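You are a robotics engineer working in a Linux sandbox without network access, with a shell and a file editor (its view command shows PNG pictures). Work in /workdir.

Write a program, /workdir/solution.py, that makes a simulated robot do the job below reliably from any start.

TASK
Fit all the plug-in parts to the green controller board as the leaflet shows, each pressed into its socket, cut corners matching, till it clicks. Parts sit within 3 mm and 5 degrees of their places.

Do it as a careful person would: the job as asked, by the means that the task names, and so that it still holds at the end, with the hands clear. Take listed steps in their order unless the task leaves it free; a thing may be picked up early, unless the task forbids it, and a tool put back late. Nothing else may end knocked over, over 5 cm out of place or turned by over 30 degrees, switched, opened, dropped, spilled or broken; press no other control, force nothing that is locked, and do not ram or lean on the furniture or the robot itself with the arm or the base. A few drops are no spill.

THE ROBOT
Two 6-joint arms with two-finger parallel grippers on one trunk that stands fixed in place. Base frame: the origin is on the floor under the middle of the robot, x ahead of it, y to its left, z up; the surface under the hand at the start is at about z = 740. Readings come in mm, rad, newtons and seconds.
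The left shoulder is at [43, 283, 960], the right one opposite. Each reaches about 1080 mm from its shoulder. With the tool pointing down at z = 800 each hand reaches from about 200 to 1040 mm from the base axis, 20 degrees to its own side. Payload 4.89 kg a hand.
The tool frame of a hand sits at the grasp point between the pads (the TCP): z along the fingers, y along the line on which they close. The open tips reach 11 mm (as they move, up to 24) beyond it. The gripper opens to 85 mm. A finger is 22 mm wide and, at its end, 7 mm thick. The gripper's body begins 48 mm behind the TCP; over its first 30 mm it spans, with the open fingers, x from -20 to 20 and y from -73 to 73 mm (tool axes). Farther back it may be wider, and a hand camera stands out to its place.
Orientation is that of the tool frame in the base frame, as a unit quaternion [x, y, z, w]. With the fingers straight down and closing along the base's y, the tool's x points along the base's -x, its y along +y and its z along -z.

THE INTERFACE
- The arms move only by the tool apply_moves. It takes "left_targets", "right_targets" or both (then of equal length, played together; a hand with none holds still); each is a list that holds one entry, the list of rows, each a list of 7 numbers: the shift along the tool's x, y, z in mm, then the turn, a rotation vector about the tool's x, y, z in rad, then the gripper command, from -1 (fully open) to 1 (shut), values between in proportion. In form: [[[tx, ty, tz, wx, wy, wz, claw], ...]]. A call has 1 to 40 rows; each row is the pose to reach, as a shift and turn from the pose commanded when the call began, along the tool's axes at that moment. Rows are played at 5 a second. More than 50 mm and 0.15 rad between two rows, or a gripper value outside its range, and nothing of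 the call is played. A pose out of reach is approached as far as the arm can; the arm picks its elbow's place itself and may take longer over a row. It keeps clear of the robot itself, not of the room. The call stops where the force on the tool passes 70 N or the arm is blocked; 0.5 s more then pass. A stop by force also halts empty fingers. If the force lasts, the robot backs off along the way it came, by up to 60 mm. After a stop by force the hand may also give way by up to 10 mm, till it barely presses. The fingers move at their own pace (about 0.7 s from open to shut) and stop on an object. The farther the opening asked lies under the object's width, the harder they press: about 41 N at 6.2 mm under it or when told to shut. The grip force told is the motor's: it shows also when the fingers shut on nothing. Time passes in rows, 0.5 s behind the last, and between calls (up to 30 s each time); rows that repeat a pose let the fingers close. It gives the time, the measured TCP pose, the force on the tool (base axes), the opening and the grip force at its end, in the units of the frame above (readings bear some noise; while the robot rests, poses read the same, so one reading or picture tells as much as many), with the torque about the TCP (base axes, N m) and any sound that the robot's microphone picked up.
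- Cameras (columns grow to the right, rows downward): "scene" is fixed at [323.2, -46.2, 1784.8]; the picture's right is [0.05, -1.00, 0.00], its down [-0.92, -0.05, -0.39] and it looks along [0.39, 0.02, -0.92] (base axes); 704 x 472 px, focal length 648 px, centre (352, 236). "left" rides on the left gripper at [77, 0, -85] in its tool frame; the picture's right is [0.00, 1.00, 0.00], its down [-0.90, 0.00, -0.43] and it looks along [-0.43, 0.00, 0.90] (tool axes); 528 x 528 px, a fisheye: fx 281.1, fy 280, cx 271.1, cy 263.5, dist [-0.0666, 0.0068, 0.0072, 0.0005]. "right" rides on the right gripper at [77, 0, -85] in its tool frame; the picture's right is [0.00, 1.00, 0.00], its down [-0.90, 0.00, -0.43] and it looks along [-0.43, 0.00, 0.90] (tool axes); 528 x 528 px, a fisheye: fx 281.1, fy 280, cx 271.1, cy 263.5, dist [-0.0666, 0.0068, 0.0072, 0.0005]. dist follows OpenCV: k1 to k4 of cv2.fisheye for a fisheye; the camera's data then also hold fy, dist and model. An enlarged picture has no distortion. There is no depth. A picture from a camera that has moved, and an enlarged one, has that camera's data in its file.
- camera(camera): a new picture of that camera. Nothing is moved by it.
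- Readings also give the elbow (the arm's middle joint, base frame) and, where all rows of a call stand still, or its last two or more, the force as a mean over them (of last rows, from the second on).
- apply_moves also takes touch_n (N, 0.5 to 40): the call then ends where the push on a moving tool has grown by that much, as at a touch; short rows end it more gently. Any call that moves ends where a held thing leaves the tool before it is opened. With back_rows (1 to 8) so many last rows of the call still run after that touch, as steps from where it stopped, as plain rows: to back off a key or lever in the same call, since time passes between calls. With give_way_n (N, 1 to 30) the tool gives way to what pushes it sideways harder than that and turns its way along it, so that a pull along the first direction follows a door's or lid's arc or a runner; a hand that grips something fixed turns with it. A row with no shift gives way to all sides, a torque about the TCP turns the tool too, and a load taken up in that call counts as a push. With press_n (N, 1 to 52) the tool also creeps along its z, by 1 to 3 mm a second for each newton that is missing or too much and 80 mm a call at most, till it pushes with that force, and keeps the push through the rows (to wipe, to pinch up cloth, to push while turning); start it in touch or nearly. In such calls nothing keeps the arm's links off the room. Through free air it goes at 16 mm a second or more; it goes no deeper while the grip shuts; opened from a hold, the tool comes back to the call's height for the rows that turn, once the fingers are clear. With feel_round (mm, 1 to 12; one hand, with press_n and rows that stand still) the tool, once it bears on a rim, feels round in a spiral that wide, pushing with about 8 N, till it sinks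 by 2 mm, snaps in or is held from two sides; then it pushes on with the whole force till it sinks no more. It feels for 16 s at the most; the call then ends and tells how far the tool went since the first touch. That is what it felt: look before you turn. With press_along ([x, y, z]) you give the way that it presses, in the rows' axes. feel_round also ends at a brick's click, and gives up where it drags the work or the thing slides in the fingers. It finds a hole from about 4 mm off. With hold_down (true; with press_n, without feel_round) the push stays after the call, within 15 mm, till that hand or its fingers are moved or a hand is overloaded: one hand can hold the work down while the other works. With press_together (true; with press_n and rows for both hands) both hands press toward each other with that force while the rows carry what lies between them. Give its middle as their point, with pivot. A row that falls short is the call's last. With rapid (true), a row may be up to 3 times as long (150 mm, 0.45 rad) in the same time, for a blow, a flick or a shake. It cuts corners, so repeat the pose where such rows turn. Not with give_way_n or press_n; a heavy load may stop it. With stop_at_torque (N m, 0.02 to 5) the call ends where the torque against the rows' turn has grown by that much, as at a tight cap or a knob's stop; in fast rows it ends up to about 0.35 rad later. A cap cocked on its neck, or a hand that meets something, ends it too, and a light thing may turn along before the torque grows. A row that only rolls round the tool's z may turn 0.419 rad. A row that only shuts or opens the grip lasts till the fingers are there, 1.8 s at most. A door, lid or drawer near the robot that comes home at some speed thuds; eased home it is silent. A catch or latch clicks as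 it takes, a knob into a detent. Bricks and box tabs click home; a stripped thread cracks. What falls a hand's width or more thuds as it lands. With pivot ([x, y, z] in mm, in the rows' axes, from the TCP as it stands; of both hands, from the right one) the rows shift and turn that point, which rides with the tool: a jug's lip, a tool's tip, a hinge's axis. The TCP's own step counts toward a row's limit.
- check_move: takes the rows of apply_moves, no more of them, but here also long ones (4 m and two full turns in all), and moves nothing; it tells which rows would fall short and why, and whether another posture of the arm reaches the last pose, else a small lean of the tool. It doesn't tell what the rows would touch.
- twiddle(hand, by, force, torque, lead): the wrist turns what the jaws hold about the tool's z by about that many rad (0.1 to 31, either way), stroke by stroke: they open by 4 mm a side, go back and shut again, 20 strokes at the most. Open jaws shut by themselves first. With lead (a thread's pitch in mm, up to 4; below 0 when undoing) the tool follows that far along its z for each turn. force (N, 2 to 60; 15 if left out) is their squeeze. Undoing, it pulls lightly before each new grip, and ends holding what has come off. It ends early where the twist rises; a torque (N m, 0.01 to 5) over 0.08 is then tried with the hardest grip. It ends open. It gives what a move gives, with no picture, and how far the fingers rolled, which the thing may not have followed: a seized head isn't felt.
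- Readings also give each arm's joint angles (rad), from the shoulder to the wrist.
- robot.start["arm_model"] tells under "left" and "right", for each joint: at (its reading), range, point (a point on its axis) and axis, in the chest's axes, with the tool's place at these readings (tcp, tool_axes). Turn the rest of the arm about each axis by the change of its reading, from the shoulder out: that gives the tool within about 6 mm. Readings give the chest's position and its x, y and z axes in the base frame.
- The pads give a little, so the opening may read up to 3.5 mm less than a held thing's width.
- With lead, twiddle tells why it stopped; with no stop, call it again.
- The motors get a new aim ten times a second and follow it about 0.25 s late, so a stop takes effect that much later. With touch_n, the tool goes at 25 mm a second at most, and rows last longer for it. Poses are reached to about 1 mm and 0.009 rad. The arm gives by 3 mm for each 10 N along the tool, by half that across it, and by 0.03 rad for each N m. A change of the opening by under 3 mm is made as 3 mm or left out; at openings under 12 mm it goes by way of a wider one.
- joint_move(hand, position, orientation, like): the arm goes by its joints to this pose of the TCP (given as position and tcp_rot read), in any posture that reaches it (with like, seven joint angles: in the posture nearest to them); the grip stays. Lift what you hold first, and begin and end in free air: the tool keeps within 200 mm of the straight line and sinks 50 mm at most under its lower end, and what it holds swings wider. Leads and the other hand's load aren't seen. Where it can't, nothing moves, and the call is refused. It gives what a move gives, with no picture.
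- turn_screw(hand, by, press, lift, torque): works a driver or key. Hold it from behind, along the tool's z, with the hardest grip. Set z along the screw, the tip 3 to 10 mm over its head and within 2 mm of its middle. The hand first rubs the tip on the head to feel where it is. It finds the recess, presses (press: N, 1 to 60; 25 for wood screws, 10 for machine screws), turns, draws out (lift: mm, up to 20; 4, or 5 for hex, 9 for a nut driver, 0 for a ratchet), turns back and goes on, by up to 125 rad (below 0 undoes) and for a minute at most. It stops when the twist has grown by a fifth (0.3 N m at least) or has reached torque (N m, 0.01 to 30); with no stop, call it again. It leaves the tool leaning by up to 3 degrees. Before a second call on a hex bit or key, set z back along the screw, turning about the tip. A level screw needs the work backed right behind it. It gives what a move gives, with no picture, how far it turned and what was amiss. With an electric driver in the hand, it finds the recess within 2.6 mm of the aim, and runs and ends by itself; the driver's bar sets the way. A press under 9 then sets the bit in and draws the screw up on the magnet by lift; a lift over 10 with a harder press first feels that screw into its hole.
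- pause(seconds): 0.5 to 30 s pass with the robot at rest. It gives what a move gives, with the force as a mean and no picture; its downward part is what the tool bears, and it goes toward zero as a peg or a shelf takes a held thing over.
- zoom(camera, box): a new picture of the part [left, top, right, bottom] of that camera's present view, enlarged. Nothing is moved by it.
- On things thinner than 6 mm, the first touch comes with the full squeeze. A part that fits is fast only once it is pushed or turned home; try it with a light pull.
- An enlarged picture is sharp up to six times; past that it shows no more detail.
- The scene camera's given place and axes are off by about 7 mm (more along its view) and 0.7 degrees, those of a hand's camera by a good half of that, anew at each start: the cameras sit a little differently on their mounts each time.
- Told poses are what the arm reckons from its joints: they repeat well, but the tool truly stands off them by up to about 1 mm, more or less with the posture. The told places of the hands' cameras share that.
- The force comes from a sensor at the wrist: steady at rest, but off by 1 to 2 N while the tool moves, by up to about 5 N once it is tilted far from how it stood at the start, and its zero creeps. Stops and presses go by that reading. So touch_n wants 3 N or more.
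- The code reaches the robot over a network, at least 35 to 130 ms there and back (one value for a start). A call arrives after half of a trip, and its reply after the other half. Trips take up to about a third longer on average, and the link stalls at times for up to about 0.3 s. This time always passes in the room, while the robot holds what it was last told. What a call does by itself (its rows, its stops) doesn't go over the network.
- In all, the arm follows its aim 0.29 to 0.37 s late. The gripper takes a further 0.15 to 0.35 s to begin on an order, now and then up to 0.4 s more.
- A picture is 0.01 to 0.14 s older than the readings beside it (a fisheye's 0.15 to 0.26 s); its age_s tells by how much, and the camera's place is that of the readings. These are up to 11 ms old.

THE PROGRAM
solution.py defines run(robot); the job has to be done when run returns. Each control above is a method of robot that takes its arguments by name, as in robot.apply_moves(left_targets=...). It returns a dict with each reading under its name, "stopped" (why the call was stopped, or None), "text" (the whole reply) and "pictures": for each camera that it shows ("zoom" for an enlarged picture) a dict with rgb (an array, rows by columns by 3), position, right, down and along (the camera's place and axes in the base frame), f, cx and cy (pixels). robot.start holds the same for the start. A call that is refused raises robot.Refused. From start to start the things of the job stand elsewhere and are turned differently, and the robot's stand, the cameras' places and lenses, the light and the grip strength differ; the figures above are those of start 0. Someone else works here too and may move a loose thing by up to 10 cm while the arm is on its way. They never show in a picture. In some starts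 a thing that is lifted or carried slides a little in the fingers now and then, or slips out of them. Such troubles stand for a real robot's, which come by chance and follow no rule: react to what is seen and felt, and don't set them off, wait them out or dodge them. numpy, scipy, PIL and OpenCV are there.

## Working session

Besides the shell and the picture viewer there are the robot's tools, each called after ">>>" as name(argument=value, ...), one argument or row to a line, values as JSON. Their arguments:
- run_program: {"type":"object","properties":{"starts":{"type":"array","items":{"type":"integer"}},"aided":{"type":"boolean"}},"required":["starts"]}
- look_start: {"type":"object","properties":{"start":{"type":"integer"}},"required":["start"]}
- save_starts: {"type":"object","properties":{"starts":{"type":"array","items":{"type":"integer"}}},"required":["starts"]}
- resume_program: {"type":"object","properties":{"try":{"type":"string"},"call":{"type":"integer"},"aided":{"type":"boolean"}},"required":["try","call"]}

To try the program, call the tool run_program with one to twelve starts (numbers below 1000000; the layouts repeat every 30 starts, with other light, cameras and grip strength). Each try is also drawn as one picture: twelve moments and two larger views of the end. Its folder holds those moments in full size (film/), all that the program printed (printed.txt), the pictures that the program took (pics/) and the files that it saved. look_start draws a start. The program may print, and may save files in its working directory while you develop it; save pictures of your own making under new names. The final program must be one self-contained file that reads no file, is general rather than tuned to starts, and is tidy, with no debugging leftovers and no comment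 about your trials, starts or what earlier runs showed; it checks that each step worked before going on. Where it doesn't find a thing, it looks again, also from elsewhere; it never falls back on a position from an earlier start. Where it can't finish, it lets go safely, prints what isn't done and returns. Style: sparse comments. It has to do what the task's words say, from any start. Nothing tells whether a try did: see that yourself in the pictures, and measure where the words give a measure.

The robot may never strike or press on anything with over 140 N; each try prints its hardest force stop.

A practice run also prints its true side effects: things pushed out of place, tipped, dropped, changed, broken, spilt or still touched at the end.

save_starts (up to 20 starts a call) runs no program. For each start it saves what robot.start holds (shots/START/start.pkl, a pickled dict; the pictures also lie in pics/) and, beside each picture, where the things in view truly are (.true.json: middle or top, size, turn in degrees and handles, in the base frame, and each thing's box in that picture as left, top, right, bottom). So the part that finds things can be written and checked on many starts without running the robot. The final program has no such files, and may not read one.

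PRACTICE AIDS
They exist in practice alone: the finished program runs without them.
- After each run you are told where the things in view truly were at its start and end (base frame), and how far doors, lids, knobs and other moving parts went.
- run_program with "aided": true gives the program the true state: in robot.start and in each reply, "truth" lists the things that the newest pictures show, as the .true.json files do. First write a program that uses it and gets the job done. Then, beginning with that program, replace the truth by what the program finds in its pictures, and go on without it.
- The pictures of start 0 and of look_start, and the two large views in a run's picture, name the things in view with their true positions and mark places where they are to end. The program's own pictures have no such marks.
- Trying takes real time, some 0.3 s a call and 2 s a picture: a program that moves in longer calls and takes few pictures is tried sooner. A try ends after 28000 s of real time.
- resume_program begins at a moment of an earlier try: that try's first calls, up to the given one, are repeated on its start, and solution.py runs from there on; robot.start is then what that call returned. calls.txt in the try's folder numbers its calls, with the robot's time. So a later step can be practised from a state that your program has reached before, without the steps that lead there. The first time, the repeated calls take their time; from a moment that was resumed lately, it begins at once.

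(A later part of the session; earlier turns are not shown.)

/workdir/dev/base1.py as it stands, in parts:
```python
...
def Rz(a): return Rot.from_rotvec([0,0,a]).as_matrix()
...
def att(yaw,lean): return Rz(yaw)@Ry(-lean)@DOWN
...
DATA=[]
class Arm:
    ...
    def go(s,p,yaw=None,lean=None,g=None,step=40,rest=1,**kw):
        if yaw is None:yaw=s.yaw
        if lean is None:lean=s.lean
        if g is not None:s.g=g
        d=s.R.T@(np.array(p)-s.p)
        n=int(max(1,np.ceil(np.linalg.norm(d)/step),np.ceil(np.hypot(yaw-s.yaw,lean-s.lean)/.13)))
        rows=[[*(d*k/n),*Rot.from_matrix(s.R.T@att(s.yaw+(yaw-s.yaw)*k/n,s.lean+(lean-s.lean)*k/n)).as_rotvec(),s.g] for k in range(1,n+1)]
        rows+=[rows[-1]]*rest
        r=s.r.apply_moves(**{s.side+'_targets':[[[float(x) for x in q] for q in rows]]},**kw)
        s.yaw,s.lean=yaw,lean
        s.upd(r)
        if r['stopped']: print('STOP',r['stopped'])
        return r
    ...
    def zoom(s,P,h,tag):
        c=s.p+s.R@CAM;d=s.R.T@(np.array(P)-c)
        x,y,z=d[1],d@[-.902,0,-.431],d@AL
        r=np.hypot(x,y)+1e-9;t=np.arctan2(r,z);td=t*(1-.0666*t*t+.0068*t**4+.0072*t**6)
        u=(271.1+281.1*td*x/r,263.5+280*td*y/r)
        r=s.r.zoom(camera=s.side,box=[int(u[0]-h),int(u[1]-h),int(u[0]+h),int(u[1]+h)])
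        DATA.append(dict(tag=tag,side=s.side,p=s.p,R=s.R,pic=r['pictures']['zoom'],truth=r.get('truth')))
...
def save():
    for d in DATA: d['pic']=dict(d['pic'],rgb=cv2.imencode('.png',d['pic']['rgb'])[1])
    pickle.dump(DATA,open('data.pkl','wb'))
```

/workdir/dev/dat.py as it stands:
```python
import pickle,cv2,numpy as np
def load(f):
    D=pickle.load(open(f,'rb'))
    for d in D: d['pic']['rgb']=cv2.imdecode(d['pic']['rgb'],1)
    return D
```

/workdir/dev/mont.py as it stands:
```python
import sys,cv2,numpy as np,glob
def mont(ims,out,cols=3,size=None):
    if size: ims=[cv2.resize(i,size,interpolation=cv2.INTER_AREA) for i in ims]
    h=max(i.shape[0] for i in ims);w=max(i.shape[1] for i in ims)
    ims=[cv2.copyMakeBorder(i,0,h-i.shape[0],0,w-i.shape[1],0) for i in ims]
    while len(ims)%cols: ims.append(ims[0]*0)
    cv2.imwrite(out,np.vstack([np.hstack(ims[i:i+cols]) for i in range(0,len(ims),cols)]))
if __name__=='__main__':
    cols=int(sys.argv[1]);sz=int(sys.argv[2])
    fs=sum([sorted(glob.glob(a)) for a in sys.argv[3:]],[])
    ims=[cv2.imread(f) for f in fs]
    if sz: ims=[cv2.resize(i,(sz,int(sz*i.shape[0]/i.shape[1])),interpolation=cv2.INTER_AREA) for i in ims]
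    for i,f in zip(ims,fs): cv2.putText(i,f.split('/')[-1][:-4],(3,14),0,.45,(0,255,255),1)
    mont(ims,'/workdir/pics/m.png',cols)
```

View /workdir/pics/m.png

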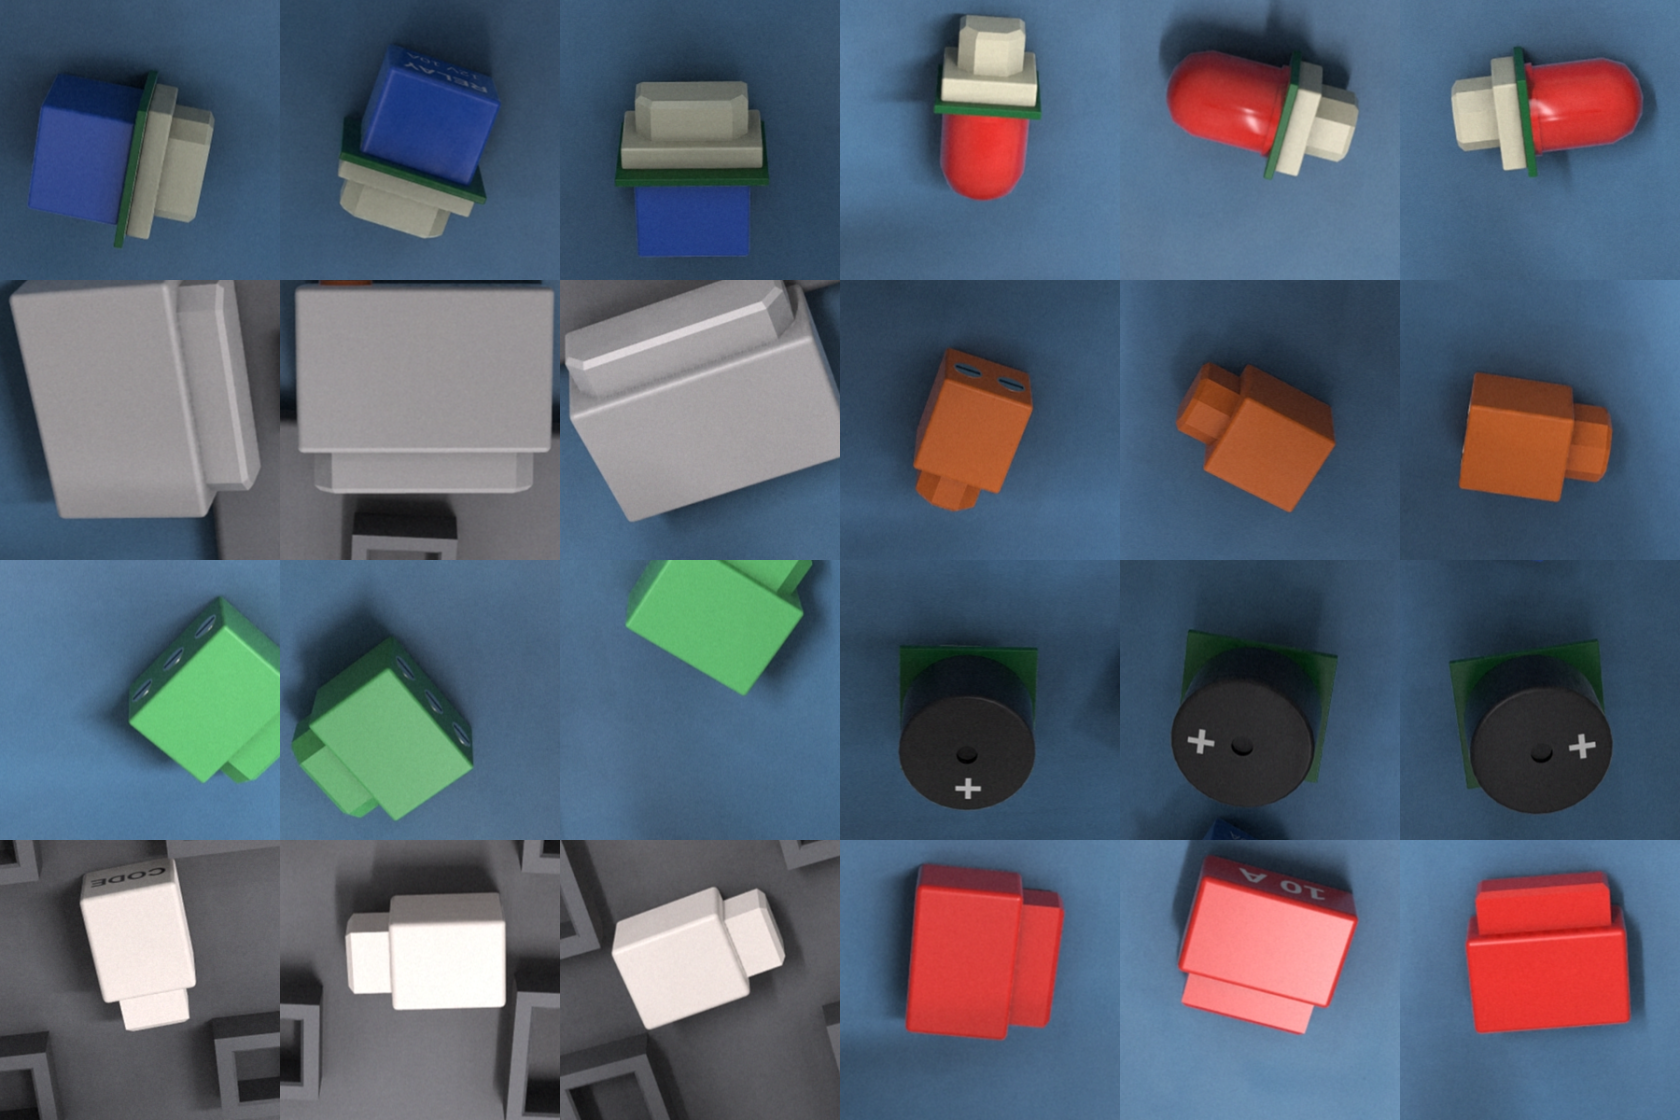

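```bash
mkdir -p /workdir/src; cd /workdir/src; cat > a_geometry.py <<'E'
import cv2
import numpy as np
from scipy.spatial import ConvexHull
from scipy.spatial.transform import Rotation

EX, EY, EZ = np.eye(3)
rad = np.radians


def rot(vector):
    return cv2.Rodrigues(np.array(vector, float))[0]


def rotvec(R):
    return Rotation.from_matrix(R).as_rotvec()


def unit(v):
    return v / np.maximum(np.linalg.norm(v, axis=-1, keepdims=True), 1e-9)


def angle(a, b):
    return np.arccos(np.clip(np.dot(a, b), -1, 1))


def swing(a, b):
    """The least rotation that takes direction a to direction b."""
    return rot(unit(np.cross(a, b)) * angle(a, b))


class Pose:
    def __init__(self, R, p):
        self.R, self.p = np.array(R, float), np.array(p, float)

    def __call__(self, points):
        return points @ self.R.T + self.p

    def __mul__(self, other):
        return Pose(self.R @ other.R, self(other.p))

    def inv(self):
        return Pose(self.R.T, -self.p @ self.R)

    def moved(self, shift):
        return Pose(self.R, self.p + shift)


def outline(w, d, cut=0.0):
    """A rectangle; its two corners on the +y side are cut off."""
    x, y = w / 2, d / 2
    back = [(x, y - cut), (x - cut, y), (cut - x, y), (-x, y - cut)] if cut else [(x, y), (-x, y)]
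    return np.array([(-x, -y), (x, -y)] + back)


def circle(r, n=20):
    a = np.arange(n) * 2 * np.pi / n
    return r * np.c_[np.cos(a), np.sin(a)]


def stack(*layers, at=(0, 0)):
    return np.vstack([np.c_[ring + at, np.full(len(ring), float(z))] for ring, z in layers])


def box(w, d, z0, z1, at=(0, 0)):
    return stack((outline(w, d), z0), (outline(w, d), z1), at=at)


def cylinder(r, z0, z1, at=(0, 0)):
    return stack((circle(r), z0), (circle(r), z1), at=at)


def dome(r, z0, z1):
    cap = [(circle(r * np.cos(a)), z1 - r + r * np.sin(a)) for a in rad([0, 20, 40, 60, 80])]
    return stack((circle(r), z0), *cap)


def plug(w, d, cut, height=7.0, lead=1.0):
    full = outline(w, d, cut)
    return stack((outline(w - 2 * lead, d - 2 * lead, cut and cut - 0.6 * lead), 0), (full, lead), (full, height))


def along_ring(ring, z, step):
    """Points and tangents along a closed polygon, clear of its corners."""
    points, tangents = [], []
    for a, b in zip(ring, np.roll(ring, -1, 0)):
        n = max(1, round(np.linalg.norm(b - a) / step))
        points.append(a + np.outer((np.arange(n) + 0.5) / n, b - a))
        tangents.append(np.tile(unit(b - a), (n, 1)))
    points, tangents = np.vstack(points), np.vstack(tangents)
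    return np.c_[points, np.full(len(points), float(z))], np.c_[tangents, np.zeros(len(points))]


def hidden(points, eye, hulls):
    """Which points have one of the convex hulls between them and the eye."""
    ray = unit(eye - points)
    covered = np.zeros(len(points), bool)
    for planes in hulls:
        rate = ray @ planes[:, :3].T
        t = -(points @ planes[:, :3].T + planes[:, 3]) / np.where(np.abs(rate) < 1e-9, 1e-9, rate)
        enter = np.where(rate <= -1e-9, t, 0).max(1).clip(0)
        covered |= np.where(rate > -1e-9, t, np.inf).min(1) > enter + 0.15
    return covered


def planes_of(vertices):
    return np.unique(ConvexHull(vertices).equations.round(5), axis=0)


class Shape:
    """Convex solids, each (material, vertices), sampled along their edges and over their faces."""

    def __init__(self, solids, marks=(), step=1.2):
        self.solids = list(solids)
        self.hulls = [planes_of(v) for _, v in solids]
        self.corners = np.vstack([v for _, v in solids])
        self.size = np.ptp(self.corners, axis=0)
        edges, faces = [], []
        for k, (material, vertices) in enumerate([*solids, *marks]):
            hull = ConvexHull(vertices)
            normals = hull.equations[:, :3]
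            for i, (simplex, neighbours) in enumerate(zip(hull.simplices, hull.neighbors)):
                for corner, j in enumerate(neighbours):
                    if j > i and normals[i] @ normals[j] < 0.9999:
                        a, b = vertices[np.delete(simplex, corner)]
                        length = np.linalg.norm(b - a)
                        n = max(1, round(length / step))
                        edges += [[*(a + (b - a) * (m + 0.5) / n), *unit(b - a), *normals[i], *normals[j], length / n, k]
                                  for m in range(n)]
                if k < len(solids):
                    a, b, c = vertices[simplex]
                    n = int(np.linalg.norm(np.cross(b - a, c - a)) / 2 + (i * 0.618) % 1)
                    uv = np.outer(np.arange(n) + i, [0.7549, 0.5698]) % 1
                    uv = np.where(uv.sum(1, keepdims=True) > 1, 1 - uv, uv)
                    faces += [[*p, *normals[i], k] for p in a + uv @ [b - a, c - a]]
        edges, faces = np.array(edges), np.array(faces)
        self.point, self.tangent, self.side_a, self.side_b = np.split(edges[:, :12], 4, 1)
        self.length, self.owner = edges[:, 12], edges[:, 13].astype(int)
        self.crease = (self.side_a * self.side_b).sum(1) < 0.85
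        self.skin, self.skin_normal, self.skin_owner = faces[:, :3], faces[:, 3:6], faces[:, 6].astype(int)

    def edges_seen(self, eye, screens=()):
        """Indices of the edge samples seen from the eye, and which of them lie on a solid's outline."""
        ray = eye - self.point
        a, b = (ray * self.side_a).sum(1) > 0, (ray * self.side_b).sum(1) > 0
        index = np.flatnonzero((a ^ b) | (a & b & self.crease))
        index = index[~hidden(self.point[index], eye, [*self.hulls, *screens])]
        return index, (a ^ b)[index]

    def skin_seen(self, eye, screens=()):
        """Indices of the face samples seen from the eye, and how squarely they face it."""
        facing = (unit(eye - self.skin) * self.skin_normal).sum(1)
        index = np.flatnonzero(facing > 0.1)
        index = index[~hidden(self.skin[index], eye, [*self.hulls, *screens])]
        return index, facing[index]


E
cat > ../dev/core.py <<'E'
import sys,pickle
sys.path.insert(0,'/workdir/src')
from a_geometry import *
from dat import load
from mont import mont
from scipy.optimize import least_squares
np.set_printoptions(precision=2,suppress=True,linewidth=170)
class View:
    def __init__(s,pic,mount=np.zeros(6)):
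        U,_,V=np.linalg.svd(np.array([pic['right'],pic['down'],pic['along']]).T)
        s.told=Pose(U@V,pic['position']);s.f=pic['f'];s.c=np.array([pic['cx'],pic['cy']]);s.rgb=pic['rgb']
        s.log=cv2.GaussianBlur(np.log(pic['rgb'].astype('f')+25),(0,0),.8);s.place(mount)
    def place(s,m): s.pose=s.told*Pose(rot(m[3:]),m[:3]);s.eye=s.pose.p
    def project(s,P):
        q=(P-s.eye)@s.pose.R;return s.c+s.f*q[...,:2]/q[...,2:]
    def sample(s,P,im=None):
        u=s.project(P).astype('f');return cv2.remap(s.log if im is None else im,u,None,cv2.INTER_LINEAR,borderMode=cv2.BORDER_REPLICATE)
    def search(s,P,T,reach,sign=0):
        m=unit(np.cross(T,s.eye-P));px=np.linalg.norm(P-s.eye,axis=1).mean()/s.f
        h=max(px*.7,reach/16);n=int(np.ceil(reach/h))+1;t=np.arange(-n,n+1)*h
        Q=P[:,None]+m[:,None]*t[:,None]
        v=sum(s.sample(Q+T[:,None]*k*max(.3,px)) for k in(-1,0,1))/3
        dv=v[:,2:]-v[:,:-2];g=np.linalg.norm(dv,axis=2) if sign==0 else (sign*dv.sum(2)).clip(0);t=t[1:-1]
        peak=(g[:,1:-1]>=g[:,2:])&(g[:,1:-1]>=g[:,:-2])
        k=(peak*np.sqrt(g[:,1:-1])*np.exp(-.5*(t[1:-1]/reach*1.5)**2)).argmax(1)+1;i=np.arange(len(P))
        a,b,c=g[i,k-1],g[i,k],g[i,k+1]
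        u=s.project(P);ok=(u>4).all(1)&(u<523).all(1)
        return m,t[k]+h*((a-c)/(2*(a-2*b+c)-1e-9)).clip(-.5,.5),b*peak[i,k-1]*ok
E
cat > ../dev/fitboard.py <<'E'
from core import *
C=pickle.load(open('cal0.pkl','rb'))
D=[d for d in load('../runs/007_start0/data.pkl') if d['tag'] in('board','sock')]
S=np.array([(-87.7,48,42,16,4),(-30.1,48,24,15,4),(9,48,24,15,4),(48.2,48,24,15,4),(95.5,48,20,16,4),(-101.8,0,28,13,0),(-63.8,0,28,13,0)]+[(x,0,16,15,4) for x in(-26.2,1.2,28.2,55.2,82.2,109.6)]+[(-105.7,-48,16.5,14.5,0),(-34,-48,16,16,4),(6.3,-48,31,16,4),(54.4,-48,24,16,4),(98.3,-48,24,16,4)],float)
black=[0,5,6]
def pts(S,j):
    r=outline(S[j,2],S[j,3],S[j,4])+S[j,:2];a=r;b=np.roll(r,-1,0);P=[];T=[]
    for p,q,n in zip(a,b,NN[j]):
        P.append(p+np.outer(np.linspace(.2,.8,n),q-p));T.append(np.tile(unit(q-p),(n,1)))
    P=np.vstack(P);T=np.vstack(T);return np.c_[P,P[:,0]*0],np.c_[T,P[:,0]*0]
NN=[[max(2,int(np.linalg.norm(q-p)/3)) for p,q in zip(r,np.roll(r,-1,0))] for r in [outline(*s[2:]) for s in S]]
V=[View(d['pic'],C[d['side']]) for d in D]
x=np.r_[C['left'],C['right'],661,7.6,767,0,661,7.6,767,0,S.ravel(),np.zeros(3*len(V))]
def un(x): return {'left':x[:6],'right':x[6:12]},{'left':x[12:16],'right':x[16:20]},x[20:110].reshape(-1,5),x[110:].reshape(-1,3)
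def model(x):
    M,B,S_,E=un(x);S_=S_.copy();S_[S[:,4]==0,4]=0
    PT=[pts(S_,j) for j in range(18)];P=np.vstack([p for p,t in PT]);T=np.vstack([t for p,t in PT]);sg=np.concatenate([[1 if j in black else -1]*len(p) for j,(p,t) in enumerate(PT)])
    for d,v,e in zip(D,V,E):
        v.place(M[d['side']]);b=B[d['side']];F=Pose(rot([0,0,b[3]-np.pi/2]),b[:3]+e)
        yield v,F(P),T@F.R.T,sg
for reach in (3,2,1,.7):
    obs=[]
    for v,P,T,sg in model(x):
        m,s,g=v.search(P,T,reach,-1);m,s2,g2=v.search(P,T,reach,1);s=np.where(sg>0,s2,s);g=np.where(sg>0,g2,g)
        k=g>.1;n=m[k]@v.pose.R;Q=(P+m*s[:,None]-v.eye)[k]@v.pose.R
        n=unit(np.cross(T[k]@v.pose.R,-Q));obs.append((k,n))
    def res(x):
        r=[(((P[k]-v.eye)@v.pose.R)*n).sum(1) for (v,P,T,sg),(k,n) in zip(model(x),obs)]
        S_=un(x)[2]
        return np.concatenate(r+[x[110:]*.5,(S_-S).ravel()*.02,[100*(S_-S)[:,0].mean(),100*(S_-S)[:,1].mean(),100*(S_[5:13,1]*S[5:13,0]).mean()]])
    r=least_squares(res,x,loss='cauchy',f_scale=reach/6,x_scale='jac',max_nfev=6);x=r.x;print(reach,np.median(abs(r.fun)))
M,B,S_,E=un(x);print({k:v*[1,1,1,1e3,1e3,1e3] for k,v in M.items()},B);print(S_);print(E.T)
pickle.dump(M,open('cal0.pkl','wb'))
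v,P,T,sg=list(model(x))[9];im=v.rgb[:,:,::-1].copy()
ims=[]
for v,P,T,sg in [list(model(x))[i] for i in (9,13,16)]:
    im=v.rgb[:,:,::-1].copy()
    for u in v.project(P): cv2.circle(im,tuple(u.round().astype(int)),1,(0,0,255),-1)
    ims.append(im)
mont(ims,'../pics/m.png',3)
E
cd ../dev; time python3 fitboard.py
```

```text
3 1.309400391697122
2 1.050249577193199
1 0.5822694685967686
0.7 0.3377573646926564
{'left': array([ 1.7 , -3.4 , -2.25, -5.73, -0.98,  2.06]), 'right': array([ 0.15,  3.7 ,  3.1 , -8.26, -3.07,  3.84])} {'left': array([661. ,   7.6, 767. ,   0. ]), 'right': array([661. ,   7.6, 767. ,   0. ])}
[[ -87.7   48.    42.    16.     4. ]
 [ -30.1   48.    24.    15.     4. ]
 [   9.    48.    24.    15.     4. ]
 [  48.2   48.    24.    15.     4. ]
 [  95.5   48.    20.    16.     4. ]
 [-101.8    0.    28.    13.     0. ]
 [ -63.8    0.    28.    13.     0. ]
 [ -26.2    0.    16.    15.     4. ]
 [   1.2    0.    16.    15.     4. ]
 [  28.2    0.    16.    15.     4. ]
 [  55.2    0.    16.    15.     4. ]
 [  82.2    0.    16.    15.     4. ]
 [ 109.6    0.    16.    15.     4. ]
 [-105.7  -48.    16.5   14.5    0. ]
 [ -34.   -48.    16.    16.     4. ]
 [   6.3  -48.    31.    16.     4. ]
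 [  54.4  -48.    24.    16.     4. ]
 [  98.3  -48.    24.    16.     4. ]]
[[0. 0. 0. 0. 0. 0. 0. 0. 0. 0. 0. 0. 0. 0. 0. 0. 0. 0. 0. 0. 0. 0. 0. 0. 0. 0. 0.]
 [0. 0. 0. 0. 0. 0. 0. 0. 0. 0. 0. 0. 0. 0. 0. 0. 0. 0. 0. 0. 0. 0. 0. 0. 0. 0. 0.]
 [0. 0. 0. 0. 0. 0. 0. 0. 0. 0. 0. 0. 0. 0. 0. 0. 0. 0. 0. 0. 0. 0. 0. 0. 0. 0. 0.]]
real	0m4.574s
user	0m5.509s
sys	0m0.228s
```

View /workdir/pics/m.png

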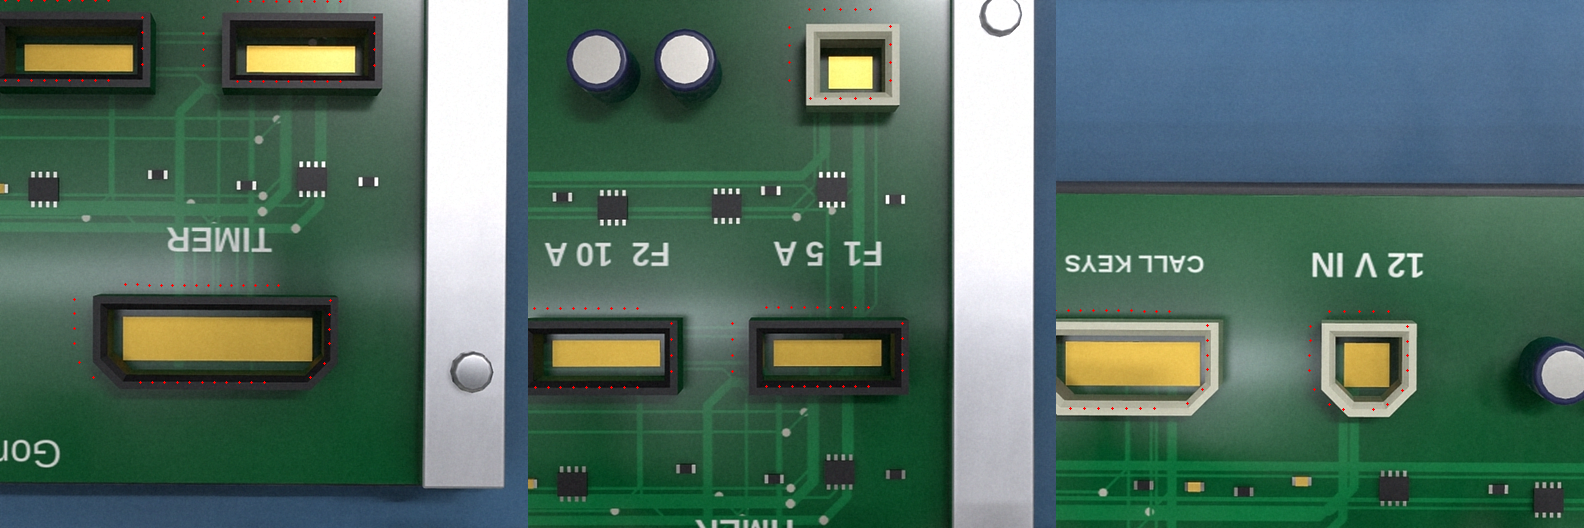

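```bash
cd /workdir/dev; cat >> core.py <<'E'
def gn(res,x,scale,nprior,its=3):
    r=res(x);J=np.array([(res(x+1e-4*e)-r)/1e-4 for e in np.eye(len(x))]).T;d=np.zeros(len(x))
    for i in range(8):
        w=1/(1+((r+J@d)/scale)**2) if i else np.ones(len(r))*.5;w[len(r)-nprior:]=1
        d=-np.linalg.solve(J.T@(J*w[:,None])+1e-6*np.eye(len(x)),J.T@(w*r))
    return x+d,r+J@d
E
sed -i 's/r=least_squares(res,x.*/x,r=gn(res,x,reach\/6,len(x)-17);print(reach,np.median(abs(r)))/; s/661,7.6,767,0,661,7.6,767,0/662.8,9.8,767,0,662.8,9.8,767,0/; s/(3,2,1,.7)/(2,1.5,1,.7,.5)/' fitboard.py; python3 fitboard.py
```

```text
2 0.09485525645391382
1.5 0.0715863290009662
1 0.06548184283054662
0.7 0.0580140073000727
0.5 0.05573405682003494
{'left': array([ 1.42, -3.48, -3.21, -5.27, -0.3 , -1.86]), 'right': array([-0.28,  4.33,  1.68, -6.34, -2.01,  2.59])} {'left': array([662.21,   9.11, 767.38,  -0.  ]), 'right': array([662.61,  10.42, 768.83,  -0.  ])}
[[ -86.78   46.43   41.     15.65    3.84]
 [ -30.28   48.     23.8    13.71    4.2 ]
 [   8.76   48.09   23.74   13.72    4.18]
 [  47.8    48.19   23.83   13.75    4.22]
 [  95.9    48.3    19.77   15.74    4.57]
 [-100.65   -0.33   27.22   10.16    0.  ]
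 [ -62.76    1.37   26.51   13.29    0.  ]
 [ -26.13   -0.11   15.7    13.65    4.16]
 [   0.89   -0.04   15.67   13.68    4.13]
 [  27.89    0.04   15.79   13.67    4.2 ]
 [  54.97    0.11   15.72   13.69    4.19]
 [  82.02    0.18   15.7    13.69    4.16]
 [ 109.06    0.26   15.74   13.72    4.16]
 [-106.17  -48.41   15.71   13.61    0.  ]
 [ -34.01  -48.2    15.94   15.62    4.53]
 [   6.05  -48.1    31.15   15.63    4.53]
 [  54.07  -47.95   23.64   15.71    4.61]
 [  98.18  -47.84   23.55   15.74    4.54]]
[[ 0.13 -0.43 -0.14  0.09 -0.14  0.15 -0.13  0.22  0.01  0.34  0.13 -0.03 -0.1  -0.96  0.37  0.3   0.42 -0.22  0.43 -0.77 -0.34  0.27 -0.06  0.02  0.35 -0.03  0.12]
 [-0.03 -0.1   0.09  0.    0.12 -0.04 -0.16  0.16 -0.23  1.02 -0.22 -0.22  0.05 -0.2   0.03 -0.25 -0.14  0.13  0.14 -0.47  0.09  0.06  0.34 -0.04  0.27 -0.19 -0.2 ]
 [ 0.23  0.1  -0.01 -0.14  0.04  0.24  0.01 -0.21  0.19 -0.06 -0.34  0.   -0.13 -0.27  0.18 -0.02 -0.03  0.22 -0.14  0.16  0.52  0.03 -0.39 -0.16 -0.05 -0.22  0.25]]
```

View /workdir/pics/m.png

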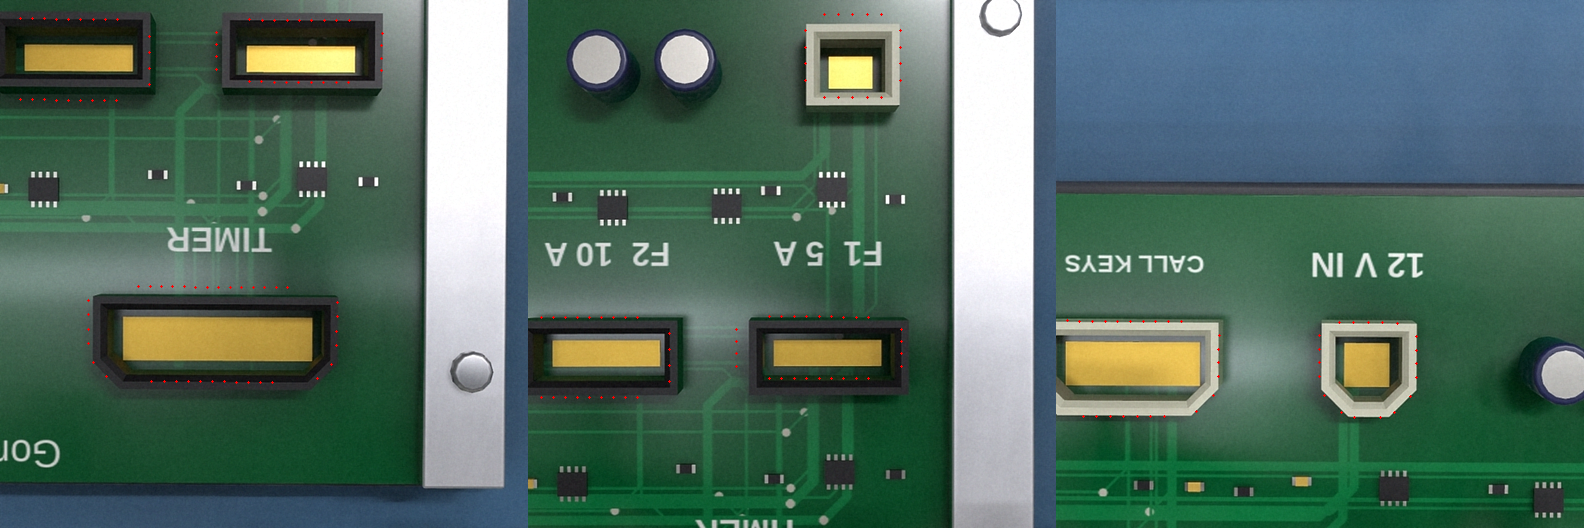

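```bash
cd /workdir/dev; sed -i 's/(-87.7,48,42,16,4)/(-88,48,39.7,15.7,4.5)/; s/(-101.8,0,28,13,0),(-63.8,0,28,13,0)/(-102,0,26.7,12.7,0),(-64,0,26.7,12.7,0)/; s/(-105.7,-48,16.5,14.5,0)/(-106,-48,15.7,13.7,0)/; s/s2,g2=v.search(P,T,reach,1)/s2,g2=v.search(P,T,min(reach,.8),0)/; s/662.8,9.8,767,0,662.8,9.8,767,0/662.2,9.1,767.4,0,662.6,10.4,768.8,0/;s/(2,1.5,1,.7,.5)/(1.5,1.5,1,.7,.5)/' fitboard.py; python3 fitboard.py | tail -22 | sed -n '1,2p;7,8p;15p;20,22p'
cat > fitparts.py <<'E'
from core import *
C=pickle.load(open('cal0.pkl','rb'))
D=[d for d in load('../runs/008_start0/data.pkl') if d['tag']=='part']
def block(w,d,h,ph,pw,pd,cut,lead): return [('a',plug(pw,pd,cut,ph,lead)),('a',box(w,d,ph,h))]
def plain(w,d,h,ph,pw,pd,lead): return block(w,d,h,ph,pw,pd,0,lead)
def relay(w,d,h,ph,pw,pd,cut,lead,fw,fd,z1,z2,bw,bd): return [('a',plug(pw,pd,cut,ph,lead)),('a',box(fw,fd,ph,z1)),('b',box(w,d,z1,z2)),('c',box(bw,bd,z2,h))]
def lamp(w,d,h,ph,pw,pd,cut,lead,fw,fd,z1,z2,r): return [('a',plug(pw,pd,cut,ph,lead)),('a',box(fw,fd,ph,z1)),('b',box(w,d,z1,z2)),('c',dome(r,z2,h))]
def buzz(w,d,h,z2,r): return [('b',box(w,d,z2-1.6,z2)),('c',cylinder(r,z2,h))]
K={'relay':(relay,[25,19,27.5,7,18,8,2.5,1,23.7,13.7,10.5,12.1,19,15.5],28),'lamp':(lamp,[17,16,31,7,10,8,2.5,1,15.7,13.7,10.5,12.1,7],31),
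'timer':(block,[40,15,31,7,34,10,3,1],33),'fuse':(plain,[26,12,24,7,21,7,1],24),'coding':(plain,[15,13,25,7,10,8,1],25),'orange terminal':(block,[15,15,24,7,10,10,3,1],24),'grey terminal':(block,[30,15,24,7,25.5,10,3,1],24),'buzzer':(buzz,[25,24,26,12,11.5],26)}
ims=[]
for kind,(fn,p0,H) in K.items():
    DD=[d for d in D if kind in d['t']['name']];inst=sorted({tuple(d['t']['centre']) for d in DD});V=[View(d['pic'],C[d['side']]) for d in DD]
    T0=[];ii=[inst.index(tuple(d['t']['centre'])) for d in DD]
    for c in inst:
        t=[d['t'] for d in DD if tuple(d['t']['centre'])==c][0];T0.append(Pose(rot([0,0,rad(t['yaw'])])@rot([rad(t['tilt']),0,0]),c))
    n=len(p0);x=np.r_[p0,np.zeros(6*len(inst)+3*len(V))]
    def pose(x,j):
        e=x[n+6*ii[j]:][:6];return Pose(rot(e[3:]/20)@T0[ii[j]].R,T0[ii[j]].p+e[:3]+x[n+6*len(inst)+3*j:][:3])*Pose(np.eye(3),[0,0,-H/2])
    for it,reach in enumerate((2,1.5,1.2,1,.8,.6,.5,.5)):
        sh=Shape(fn(*x[:n]),step=.8);V0=sh.corners
        # each sample as a blend of two vertices
        W=np.zeros((len(sh.point),len(V0)));off=np.cumsum([0]+[len(v) for _,v in sh.solids])
        for i,(p,t,o) in enumerate(zip(sh.point,sh.tangent,sh.owner)):
            vv=V0[off[o]:off[o+1]]-p;s=vv@t;k=np.flatnonzero(np.linalg.norm(vv-np.outer(s,t),axis=1)<1e-5);a,b=k[s[k].argmin()],k[s[k].argmax()]
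            W[i,off[o]+a]=s[b]/(s[b]-s[a]);W[i,off[o]+b]=-s[a]/(s[b]-s[a])
        obs=[]
        for j,v in enumerate(V):
            F=pose(x,j);idx,_=sh.edges_seen(F.inv()(v.eye));P=F(sh.point[idx]);m,s,g=v.search(P,sh.tangent[idx]@F.R.T,reach);k=g>.03
            obs.append((idx[k],m[k],(P+m*s[:,None])[k],np.minimum(g[k]/.15,1)**.5))
        def res(x):
            Pm=W@np.vstack([v for _,v in fn(*x[:n])])
            return np.concatenate([((pose(x,j)(Pm[i])-Q)*m).sum(1)*w for j,(i,m,Q,w) in enumerate(obs)]+[(x[:n]-p0)*(10 if it<2 else .1),x[n+6*len(inst):]*.7])
        x,r=gn(res,x,reach/5,n+3*len(V))
    print(kind,x[:n],np.median(abs(r)).round(3),'shift',x[n+6*len(inst):].std().round(2),'err',x[n:n+6*len(inst)].reshape(-1,6)[:,:3].mean(0))
    for j in (0,1,2) if kind in('relay','lamp') else (0,) if kind!='timer' else (0,1,2):
        v=V[j];F=pose(x,j);idx,_=sh.edges_seen(F.inv()(v.eye));im=v.rgb[:,:,::-1].copy()
        for u in v.project(F(sh.point[idx])).round().astype(int): im[u[1],u[0]]=(0,255,255)
        u=v.project(T0[ii[j]].p).round().astype(int);ims.append(im[max(0,u[1]-160):u[1]+160,max(0,u[0]-160):u[0]+160])
mont(ims,'../pics/m.png',5)
E
time python3 fitparts.py
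```

```text
{'left': array([ 1.69, -3.62, -2.91, -5.48, -1.2 ,  0.3 ]), 'right': array([ 0.12,  4.16,  2.04, -6.7 , -3.33,  6.32])} {'left': array([662.13,   9.27, 767.18,   0.  ]), 'right': array([662.51,  10.54, 768.62,  -0.  ])}
[[ -87.29   48.14   39.05   15.4     4.47]
 [-101.99   -0.06   26.41   12.39    0.  ]
 [ -63.96   -0.08   26.22   12.39    0.  ]
 [-106.11  -47.99   15.71   13.59    0.  ]
[[ 0.12 -0.5  -0.14  0.13 -0.14  0.13 -0.15  0.19  0.01  0.05  0.01 -0.   -0.03  0.05  0.15  0.02  0.29 -0.17  0.48 -0.78 -0.46  0.32 -0.08  0.02  0.37 -0.04  0.17]
 [-0.07 -0.15  0.03 -0.03  0.01 -0.03 -0.16  0.17 -0.19  0.23  0.15 -0.05  0.21  0.03  0.14 -0.22 -0.16  0.1   0.12 -0.49  0.05  0.09  0.29 -0.03  0.2  -0.16 -0.08]
 [ 0.29  0.18 -0.08 -0.09  0.03  0.3   0.1  -0.2   0.2  -0.03 -0.27 -0.05 -0.19 -0.21 -0.05 -0.08 -0.04  0.19 -0.13  0.22  0.4   0.02 -0.39 -0.07  0.   -0.23  0.18]]
relay [24.88 18.9  27.83  7.06 18.44  6.98  2.62  0.03 22.93 12.62 11.08 12.43 18.76 15.29] 0.055 shift 0.19 err [ 0.06 -0.77  0.42]
lamp [16.93 15.83 31.48  7.06 10.51  8.49  2.62  0.93 14.96 12.55 11.05 12.42  7.27] 0.036 shift 0.16 err [ 0.4  -1.06 -0.07]
timer [39.74 13.96 32.63  7.12 35.34 10.68  2.99  0.94] 0.039 shift 0.17 err [ 0.03 -0.36  1.62]
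fuse [25.84 10.74 23.99  7.11 21.43  7.32  0.91] 0.038 shift 0.15 err [ 0.54 -0.42  0.89]
coding [14.91 12.14 24.79  6.75 10.52  8.34  0.01] 0.063 shift 0.13 err [-0.4   0.05  1.8 ]
orange terminal [15.2  14.53 24.12  7.13 10.76 10.52  3.02  0.93] 0.032 shift 0.18 err [ 0.64 -0.99 -0.27]
grey terminal [30.15 14.87 23.87  7.08 25.86 10.62  2.97  0.92] 0.039 shift 0.18 err [0.57 0.29 1.92]
buzzer [24.98 23.73 25.74 12.26 11.48] 0.052 shift 0.13 err [ 0.24 -0.82  0.01]
real	0m5.065s
user	0m7.238s
sys	0m0.104s
```

View /workdir/pics/m.png

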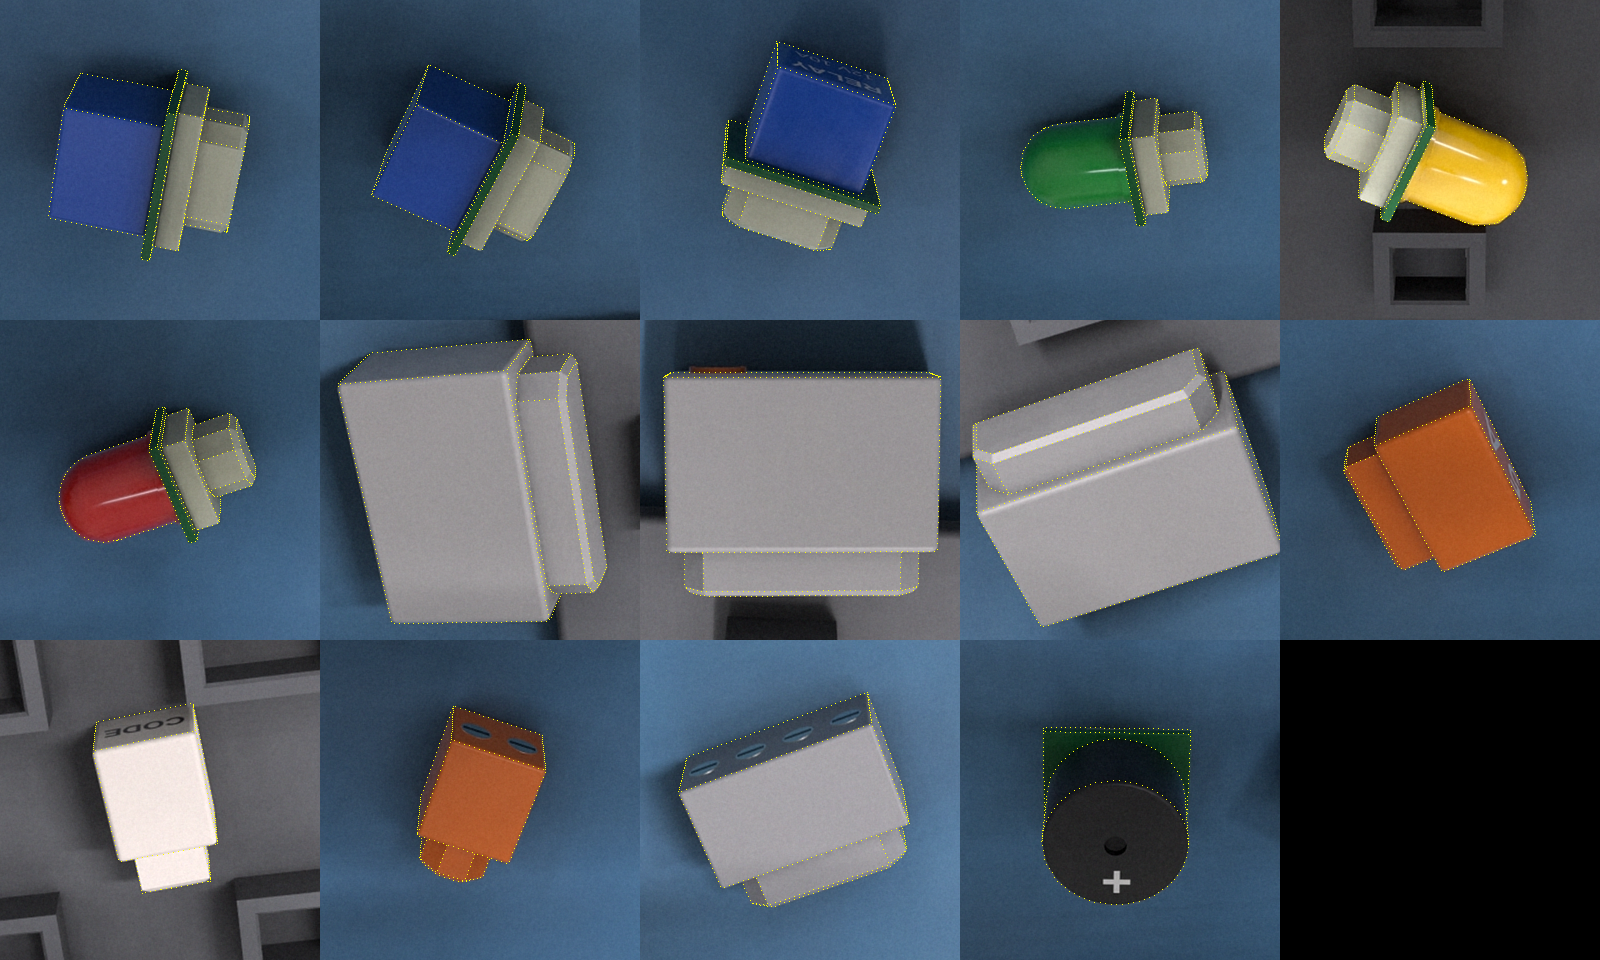

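```bash
cd /workdir; cat dev/base1.py > solution.py; cat >> solution.py <<'E'
def tell(A,n):
    r=A.last;s=A.side
    extra=[l for l in r['text'].split('\n') if not l.startswith(('left_','right_','chest','time','left joints','right joints'))]
    print(n,r['time'],A.p,'F',r[s+'_wrist_force'],'w',r[s+'_grip_width'],r[s+'_gripper_force'],extra,[k for k in r if not k.startswith(('left','right','chest','time','text','stopped','pictures','truth'))])
def tip(A,P,yaw,lean,**kw):
    return A.go(np.array(P)-att(yaw,lean)[:,2]*24,yaw,lean,**kw)
def G(w): return 1-w/43.
def run(robot):
  try:
    L=Arm(robot,'left');R=Arm(robot,'right')
    R.go([440,-310,1080])
    for name,c,yw,H,w,d,zt,sx,sy,spot in (('lamp',[632,385,748],22,31.5,17,16,12,-26,0,[440,30]),('oterm',[532,323,747.5],-109,24,15,15,13,-34,-48,[440,30]),('relay',[485,153,749],-9,28,25,19,24,9,48,[440,30])):
        c=np.array(c,float);u=Rz(rad(yw))@[0,-1,0];yaw=np.arctan2(-u[1],-u[0])
        P=c+u*(zt-H/2);P[2]=741.5+6.3
        tip(L,P+[0,0,90],yaw,rad(35),g=G(w+14));tip(L,P-att(yaw,rad(35))[:,2]*25,yaw,rad(35));tip(L,P,yaw,rad(35),step=10,touch_n=6);tell(L,'down')
        L.go(L.p,g=1,rest=0);tell(L,'shut')
        L.go(L.p+[0,0,70]);tell(L,'lift');L.zoom(L.p+L.R[:,2]*24,70,'x')
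        y2=rad(90)
        S=np.array([*spot,740+zt])
        tip(L,S+[0,0,70],y2,rad(-55));tip(L,S+[0,0,8],y2,rad(-55));tip(L,S+[0,0,-4],y2,rad(-55),step=2,touch_n=3);tell(L,'place');L.zoom(S,60,'x')
        L.go(L.p,g=G(w+12),rest=0);tell(L,'open')
        L.go(L.p+[0,0,60]);L.zoom(S,50,'x')
        c=np.array([t['centre'] for t in DATA[-1]['truth'] if np.hypot(t['centre'][0]-spot[0],t['centre'][1]-spot[1])<25][0]);print([t for t in DATA[-1]['truth'] if t['centre']==list(c)])
        # key side points to where the tool leaned
        kd=-att(y2,rad(-55))[:,2];ky=np.arctan2(kd[1],kd[0]);print('key dir',np.degrees(ky))
        zg=14.5 if name!='oterm' else 9.5
        yaw=ky+np.pi/2
        yaw-=np.pi*round(yaw/np.pi)
        tip(L,[c[0],c[1],790],yaw,0,g=G(d+14));L.zoom(c,50,'x');tip(L,[c[0],c[1],740+zg],yaw,0,step=10,touch_n=6);L.go(L.p,g=1,rest=0);tell(L,'shut')
        off=L.p-[c[0],c[1],740]
        L.go(L.p+[0,0,70])
        yaw-=ky
        K=np.array([662.13+sy,9.27-sx,767.2]);off=Rz(-ky)@off
        L.go(K+off+[0,0,40],yaw,0);L.go(K+off+[0,0,4]);L.zoom(K,70,'x');L.zoom(K,70,'x');tell(L,'hover %s'%(K+off))
        L.go(K+off+[0,0,-9],step=2,touch_n=5);tell(L,'touch')
        for f in (15,30,45):
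            r=L.go(L.p,press_n=f,rest=4);tell(L,'press%d'%f)
            if 'click' in r['text']:break
        L.go(L.p,g=G(d+8),rest=0);tell(L,'open');L.go(L.p+[0,0,60]);L.zoom(K,70,'x')
        print([t for t in DATA[-1]['truth'] if np.hypot(t['centre'][0]-K[0],t['centre'][1]-K[1])<15])
  finally: save()
E
sed -i "s/        if r\['stopped'\]: print('STOP',r\['stopped'\])//" solution.py
```

```text
(no output)
```

>>> run_program(
  starts=[0],
  aided=true,
)

```text
start 0: the program ran to its end; ended at 144 s after 88 calls; force stops 1, the hardest at 75 N; side effects: none; picture: runs/009_start0/film.png
truly, at the start (base frame, mm): grey timer module middle [713.0, -333.0, 752.0], turned 10.0 degrees; blue relay board middle [724.0, -433.0, 749.0], turned 115.0 degrees; blue relay board middle [485.0, 153.0, 749.0], turned -9.0 degrees; blue relay board middle [802.0, 235.0, 749.0], turned -24.0 degrees; black buzzer board middle [800.0, 190.0, 753.0], turned -1.0 degrees; orange fuse carrier middle [793.0, 129.0, 746.0], turned -155.0 degrees; red fuse carrier middle [503.0, -91.0, 746.0], turned -6.0 degrees; red lamp board middle [632.0, 385.0, 748.0], turned 22.0 degrees; yellow lamp board middle [929.0, -189.0, 748.0], turned 28.0 degrees; green lamp board middle [828.0, 417.0, 748.0], turned 129.0 degrees; green lamp board middle [803.0, 50.0, 748.0], turned 10.0 degrees; red lamp board middle [575.0, -199.0, 748.0], turned 86.0 degrees; yellow lamp board middle [664.0, 266.0, 755.0], turned 155.0 degrees; white coding block middle [682.0, -266.0, 753.0], turned -79.0 degrees; orange terminal block middle [532.0, 323.0, 747.0], turned -109.0 degrees; grey terminal block middle [499.0, -225.0, 747.0], turned -69.0 degrees
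truly, at the end (base frame, mm): grey timer module middle [713.0, -333.0, 752.0], turned 10.0 degrees; blue relay board middle [724.0, -433.0, 749.0], turned 115.0 degrees; blue relay board middle [710.0, 1.0, 775.0], turned -90.0 degrees; blue relay board middle [802.0, 235.0, 749.0], turned -24.0 degrees; black buzzer board middle [800.0, 190.0, 753.0], turned -1.0 degrees; orange fuse carrier middle [793.0, 129.0, 746.0], turned -155.0 degrees; red fuse carrier middle [503.0, -91.0, 746.0], turned -6.0 degrees; red lamp board middle [662.0, 36.0, 777.0], turned -90.0 degrees; yellow lamp board middle [929.0, -189.0, 748.0], turned 28.0 degrees; green lamp board middle [828.0, 417.0, 748.0], turned 129.0 degrees; green lamp board middle [803.0, 50.0, 748.0], turned 10.0 degrees; red lamp board middle [575.0, -199.0, 748.0], turned 86.0 degrees; yellow lamp board middle [664.0, 266.0, 755.0], turned 155.0 degrees; white coding block middle [682.0, -266.0, 753.0], turned -79.0 degrees; orange terminal block middle [614.0, 44.0, 774.0], turned -91.0 degrees; grey terminal block middle [499.0, -225.0, 747.0], turned -69.0 degrees

touch 86.7 [614.3  43.1 800.4] F [-0.7, -0.1, 0.9] w 14.7 40.6 ["stopped in row 6 (left hand): the force on the tool changed by as much as was asked; the commanded pose now lies on the row's line, as far along as the tool got"] []
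press15 88.4 [613.9  43.4 800.3] F [-4.0, 2.5, 15.1] w 14.7 40.9 [] []
press30 90.2 [613.9  43.3 800.2] F [-7.8, 4.4, 28.7] w 14.7 40.7 [] []
press45 92.0 [614.   43.4 800.1] F [-11.9, 6.9, 44.2] w 14.7 40.9 [] []
open 94.5 [614.8  43.5 783.6] F [-0.7, 0.6, 7.9] w 22.8 0.1 [] []
[{'name': 'orange terminal block', 'centre': [614.0, 44.0, 774.0], 'size': [15.0, 15.0, 24.0], 'yaw': -91.0, 'tilt': 0, 'foot_top_z': [762.0, 786.0]}]
down 105.1 [481.  130.2 768.1] F [-1.5, -0.3, -0.9] w 38.9 0.1 [] []
shut 106.8 [481.1 130.1 768.2] F [-1.2, -0.6, -0.3] w 19.1 41.1 [] []
lift 108.2 [481.8 129.4 837.9] F [-0.8, 0.0, -1.0] w 19.1 41.5 [] []
place 115.2 [439.6  49.8 777. ] F [1.1, -0.7, 3.2] w 18.9 41.2 ["stopped in row 7 (left hand): the force on the tool changed by as much as was asked; the commanded pose now lies on the row's line, as far along as the tool got"] []
open 117.0 [439.5  49.8 777. ] F [1.1, -0.6, 2.9] w 36.8 0.0 [] []
[{'name': 'blue relay board', 'centre': [439.0, 32.0, 754.0], 'size': [25.0, 19.0, 28.0], 'yaw': 0.0, 'tilt': 0, 'foot_top_z': [740.0, 768.0]}]
key dir 89.99999999999999
shut 126.5 [438.8  32.1 778.3] F [-0.1, -0.1, -0.2] w 15.6 40.7 [] []
hover [7.1023e+02 4.7000e-01 8.0550e+02] 132.7 [7.105e+02 4.000e-01 8.093e+02] F [-0.2, -0.9, 0.0] w 15.6 40.4 [] []
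touch 134.5 [7.103e+02 7.000e-01 8.048e+02] F [0.3, 0.2, 1.1] w 15.6 40.8 ["stopped in row 6 (left hand): the force on the tool changed by as much as was asked; the commanded pose now lies on the row's line, as far along as the tool got"] []
press15 136.3 [7.100e+02 8.000e-01 8.047e+02] F [-4.4, 2.8, 14.2] w 15.6 40.5 [] []
press30 138.1 [709.9   1.  804.6] F [-9.1, 5.6, 29.7] w 15.6 40.8 [] []
press45 139.9 [710.1   1.  796.9] F [-4.7, 1.2, 3.0] w 15.6 40.9 ['heard: snap', 'stops so far: 1, the hardest at 75 N', 'stopped in row 5 (left hand): the force on the tool passed its limit at 75 N (the readings are from after the stop); the commanded pose is now the measured one'] ['heard', 'stops so far']
open 142.0 [711.    1.1 796. ] F [-0.4, -0.2, -0.2] w 26.5 0.1 ['stops so far: 1, the hardest at 75 N'] ['stops so far']
[{'name': 'blue relay board', 'centre': [710.0, 1.0, 775.0], 'size': [25.0, 19.0, 28.0], 'yaw': -90.0, 'tilt': 0, 'foot_top_z': [761.0, 789.0]}]
```

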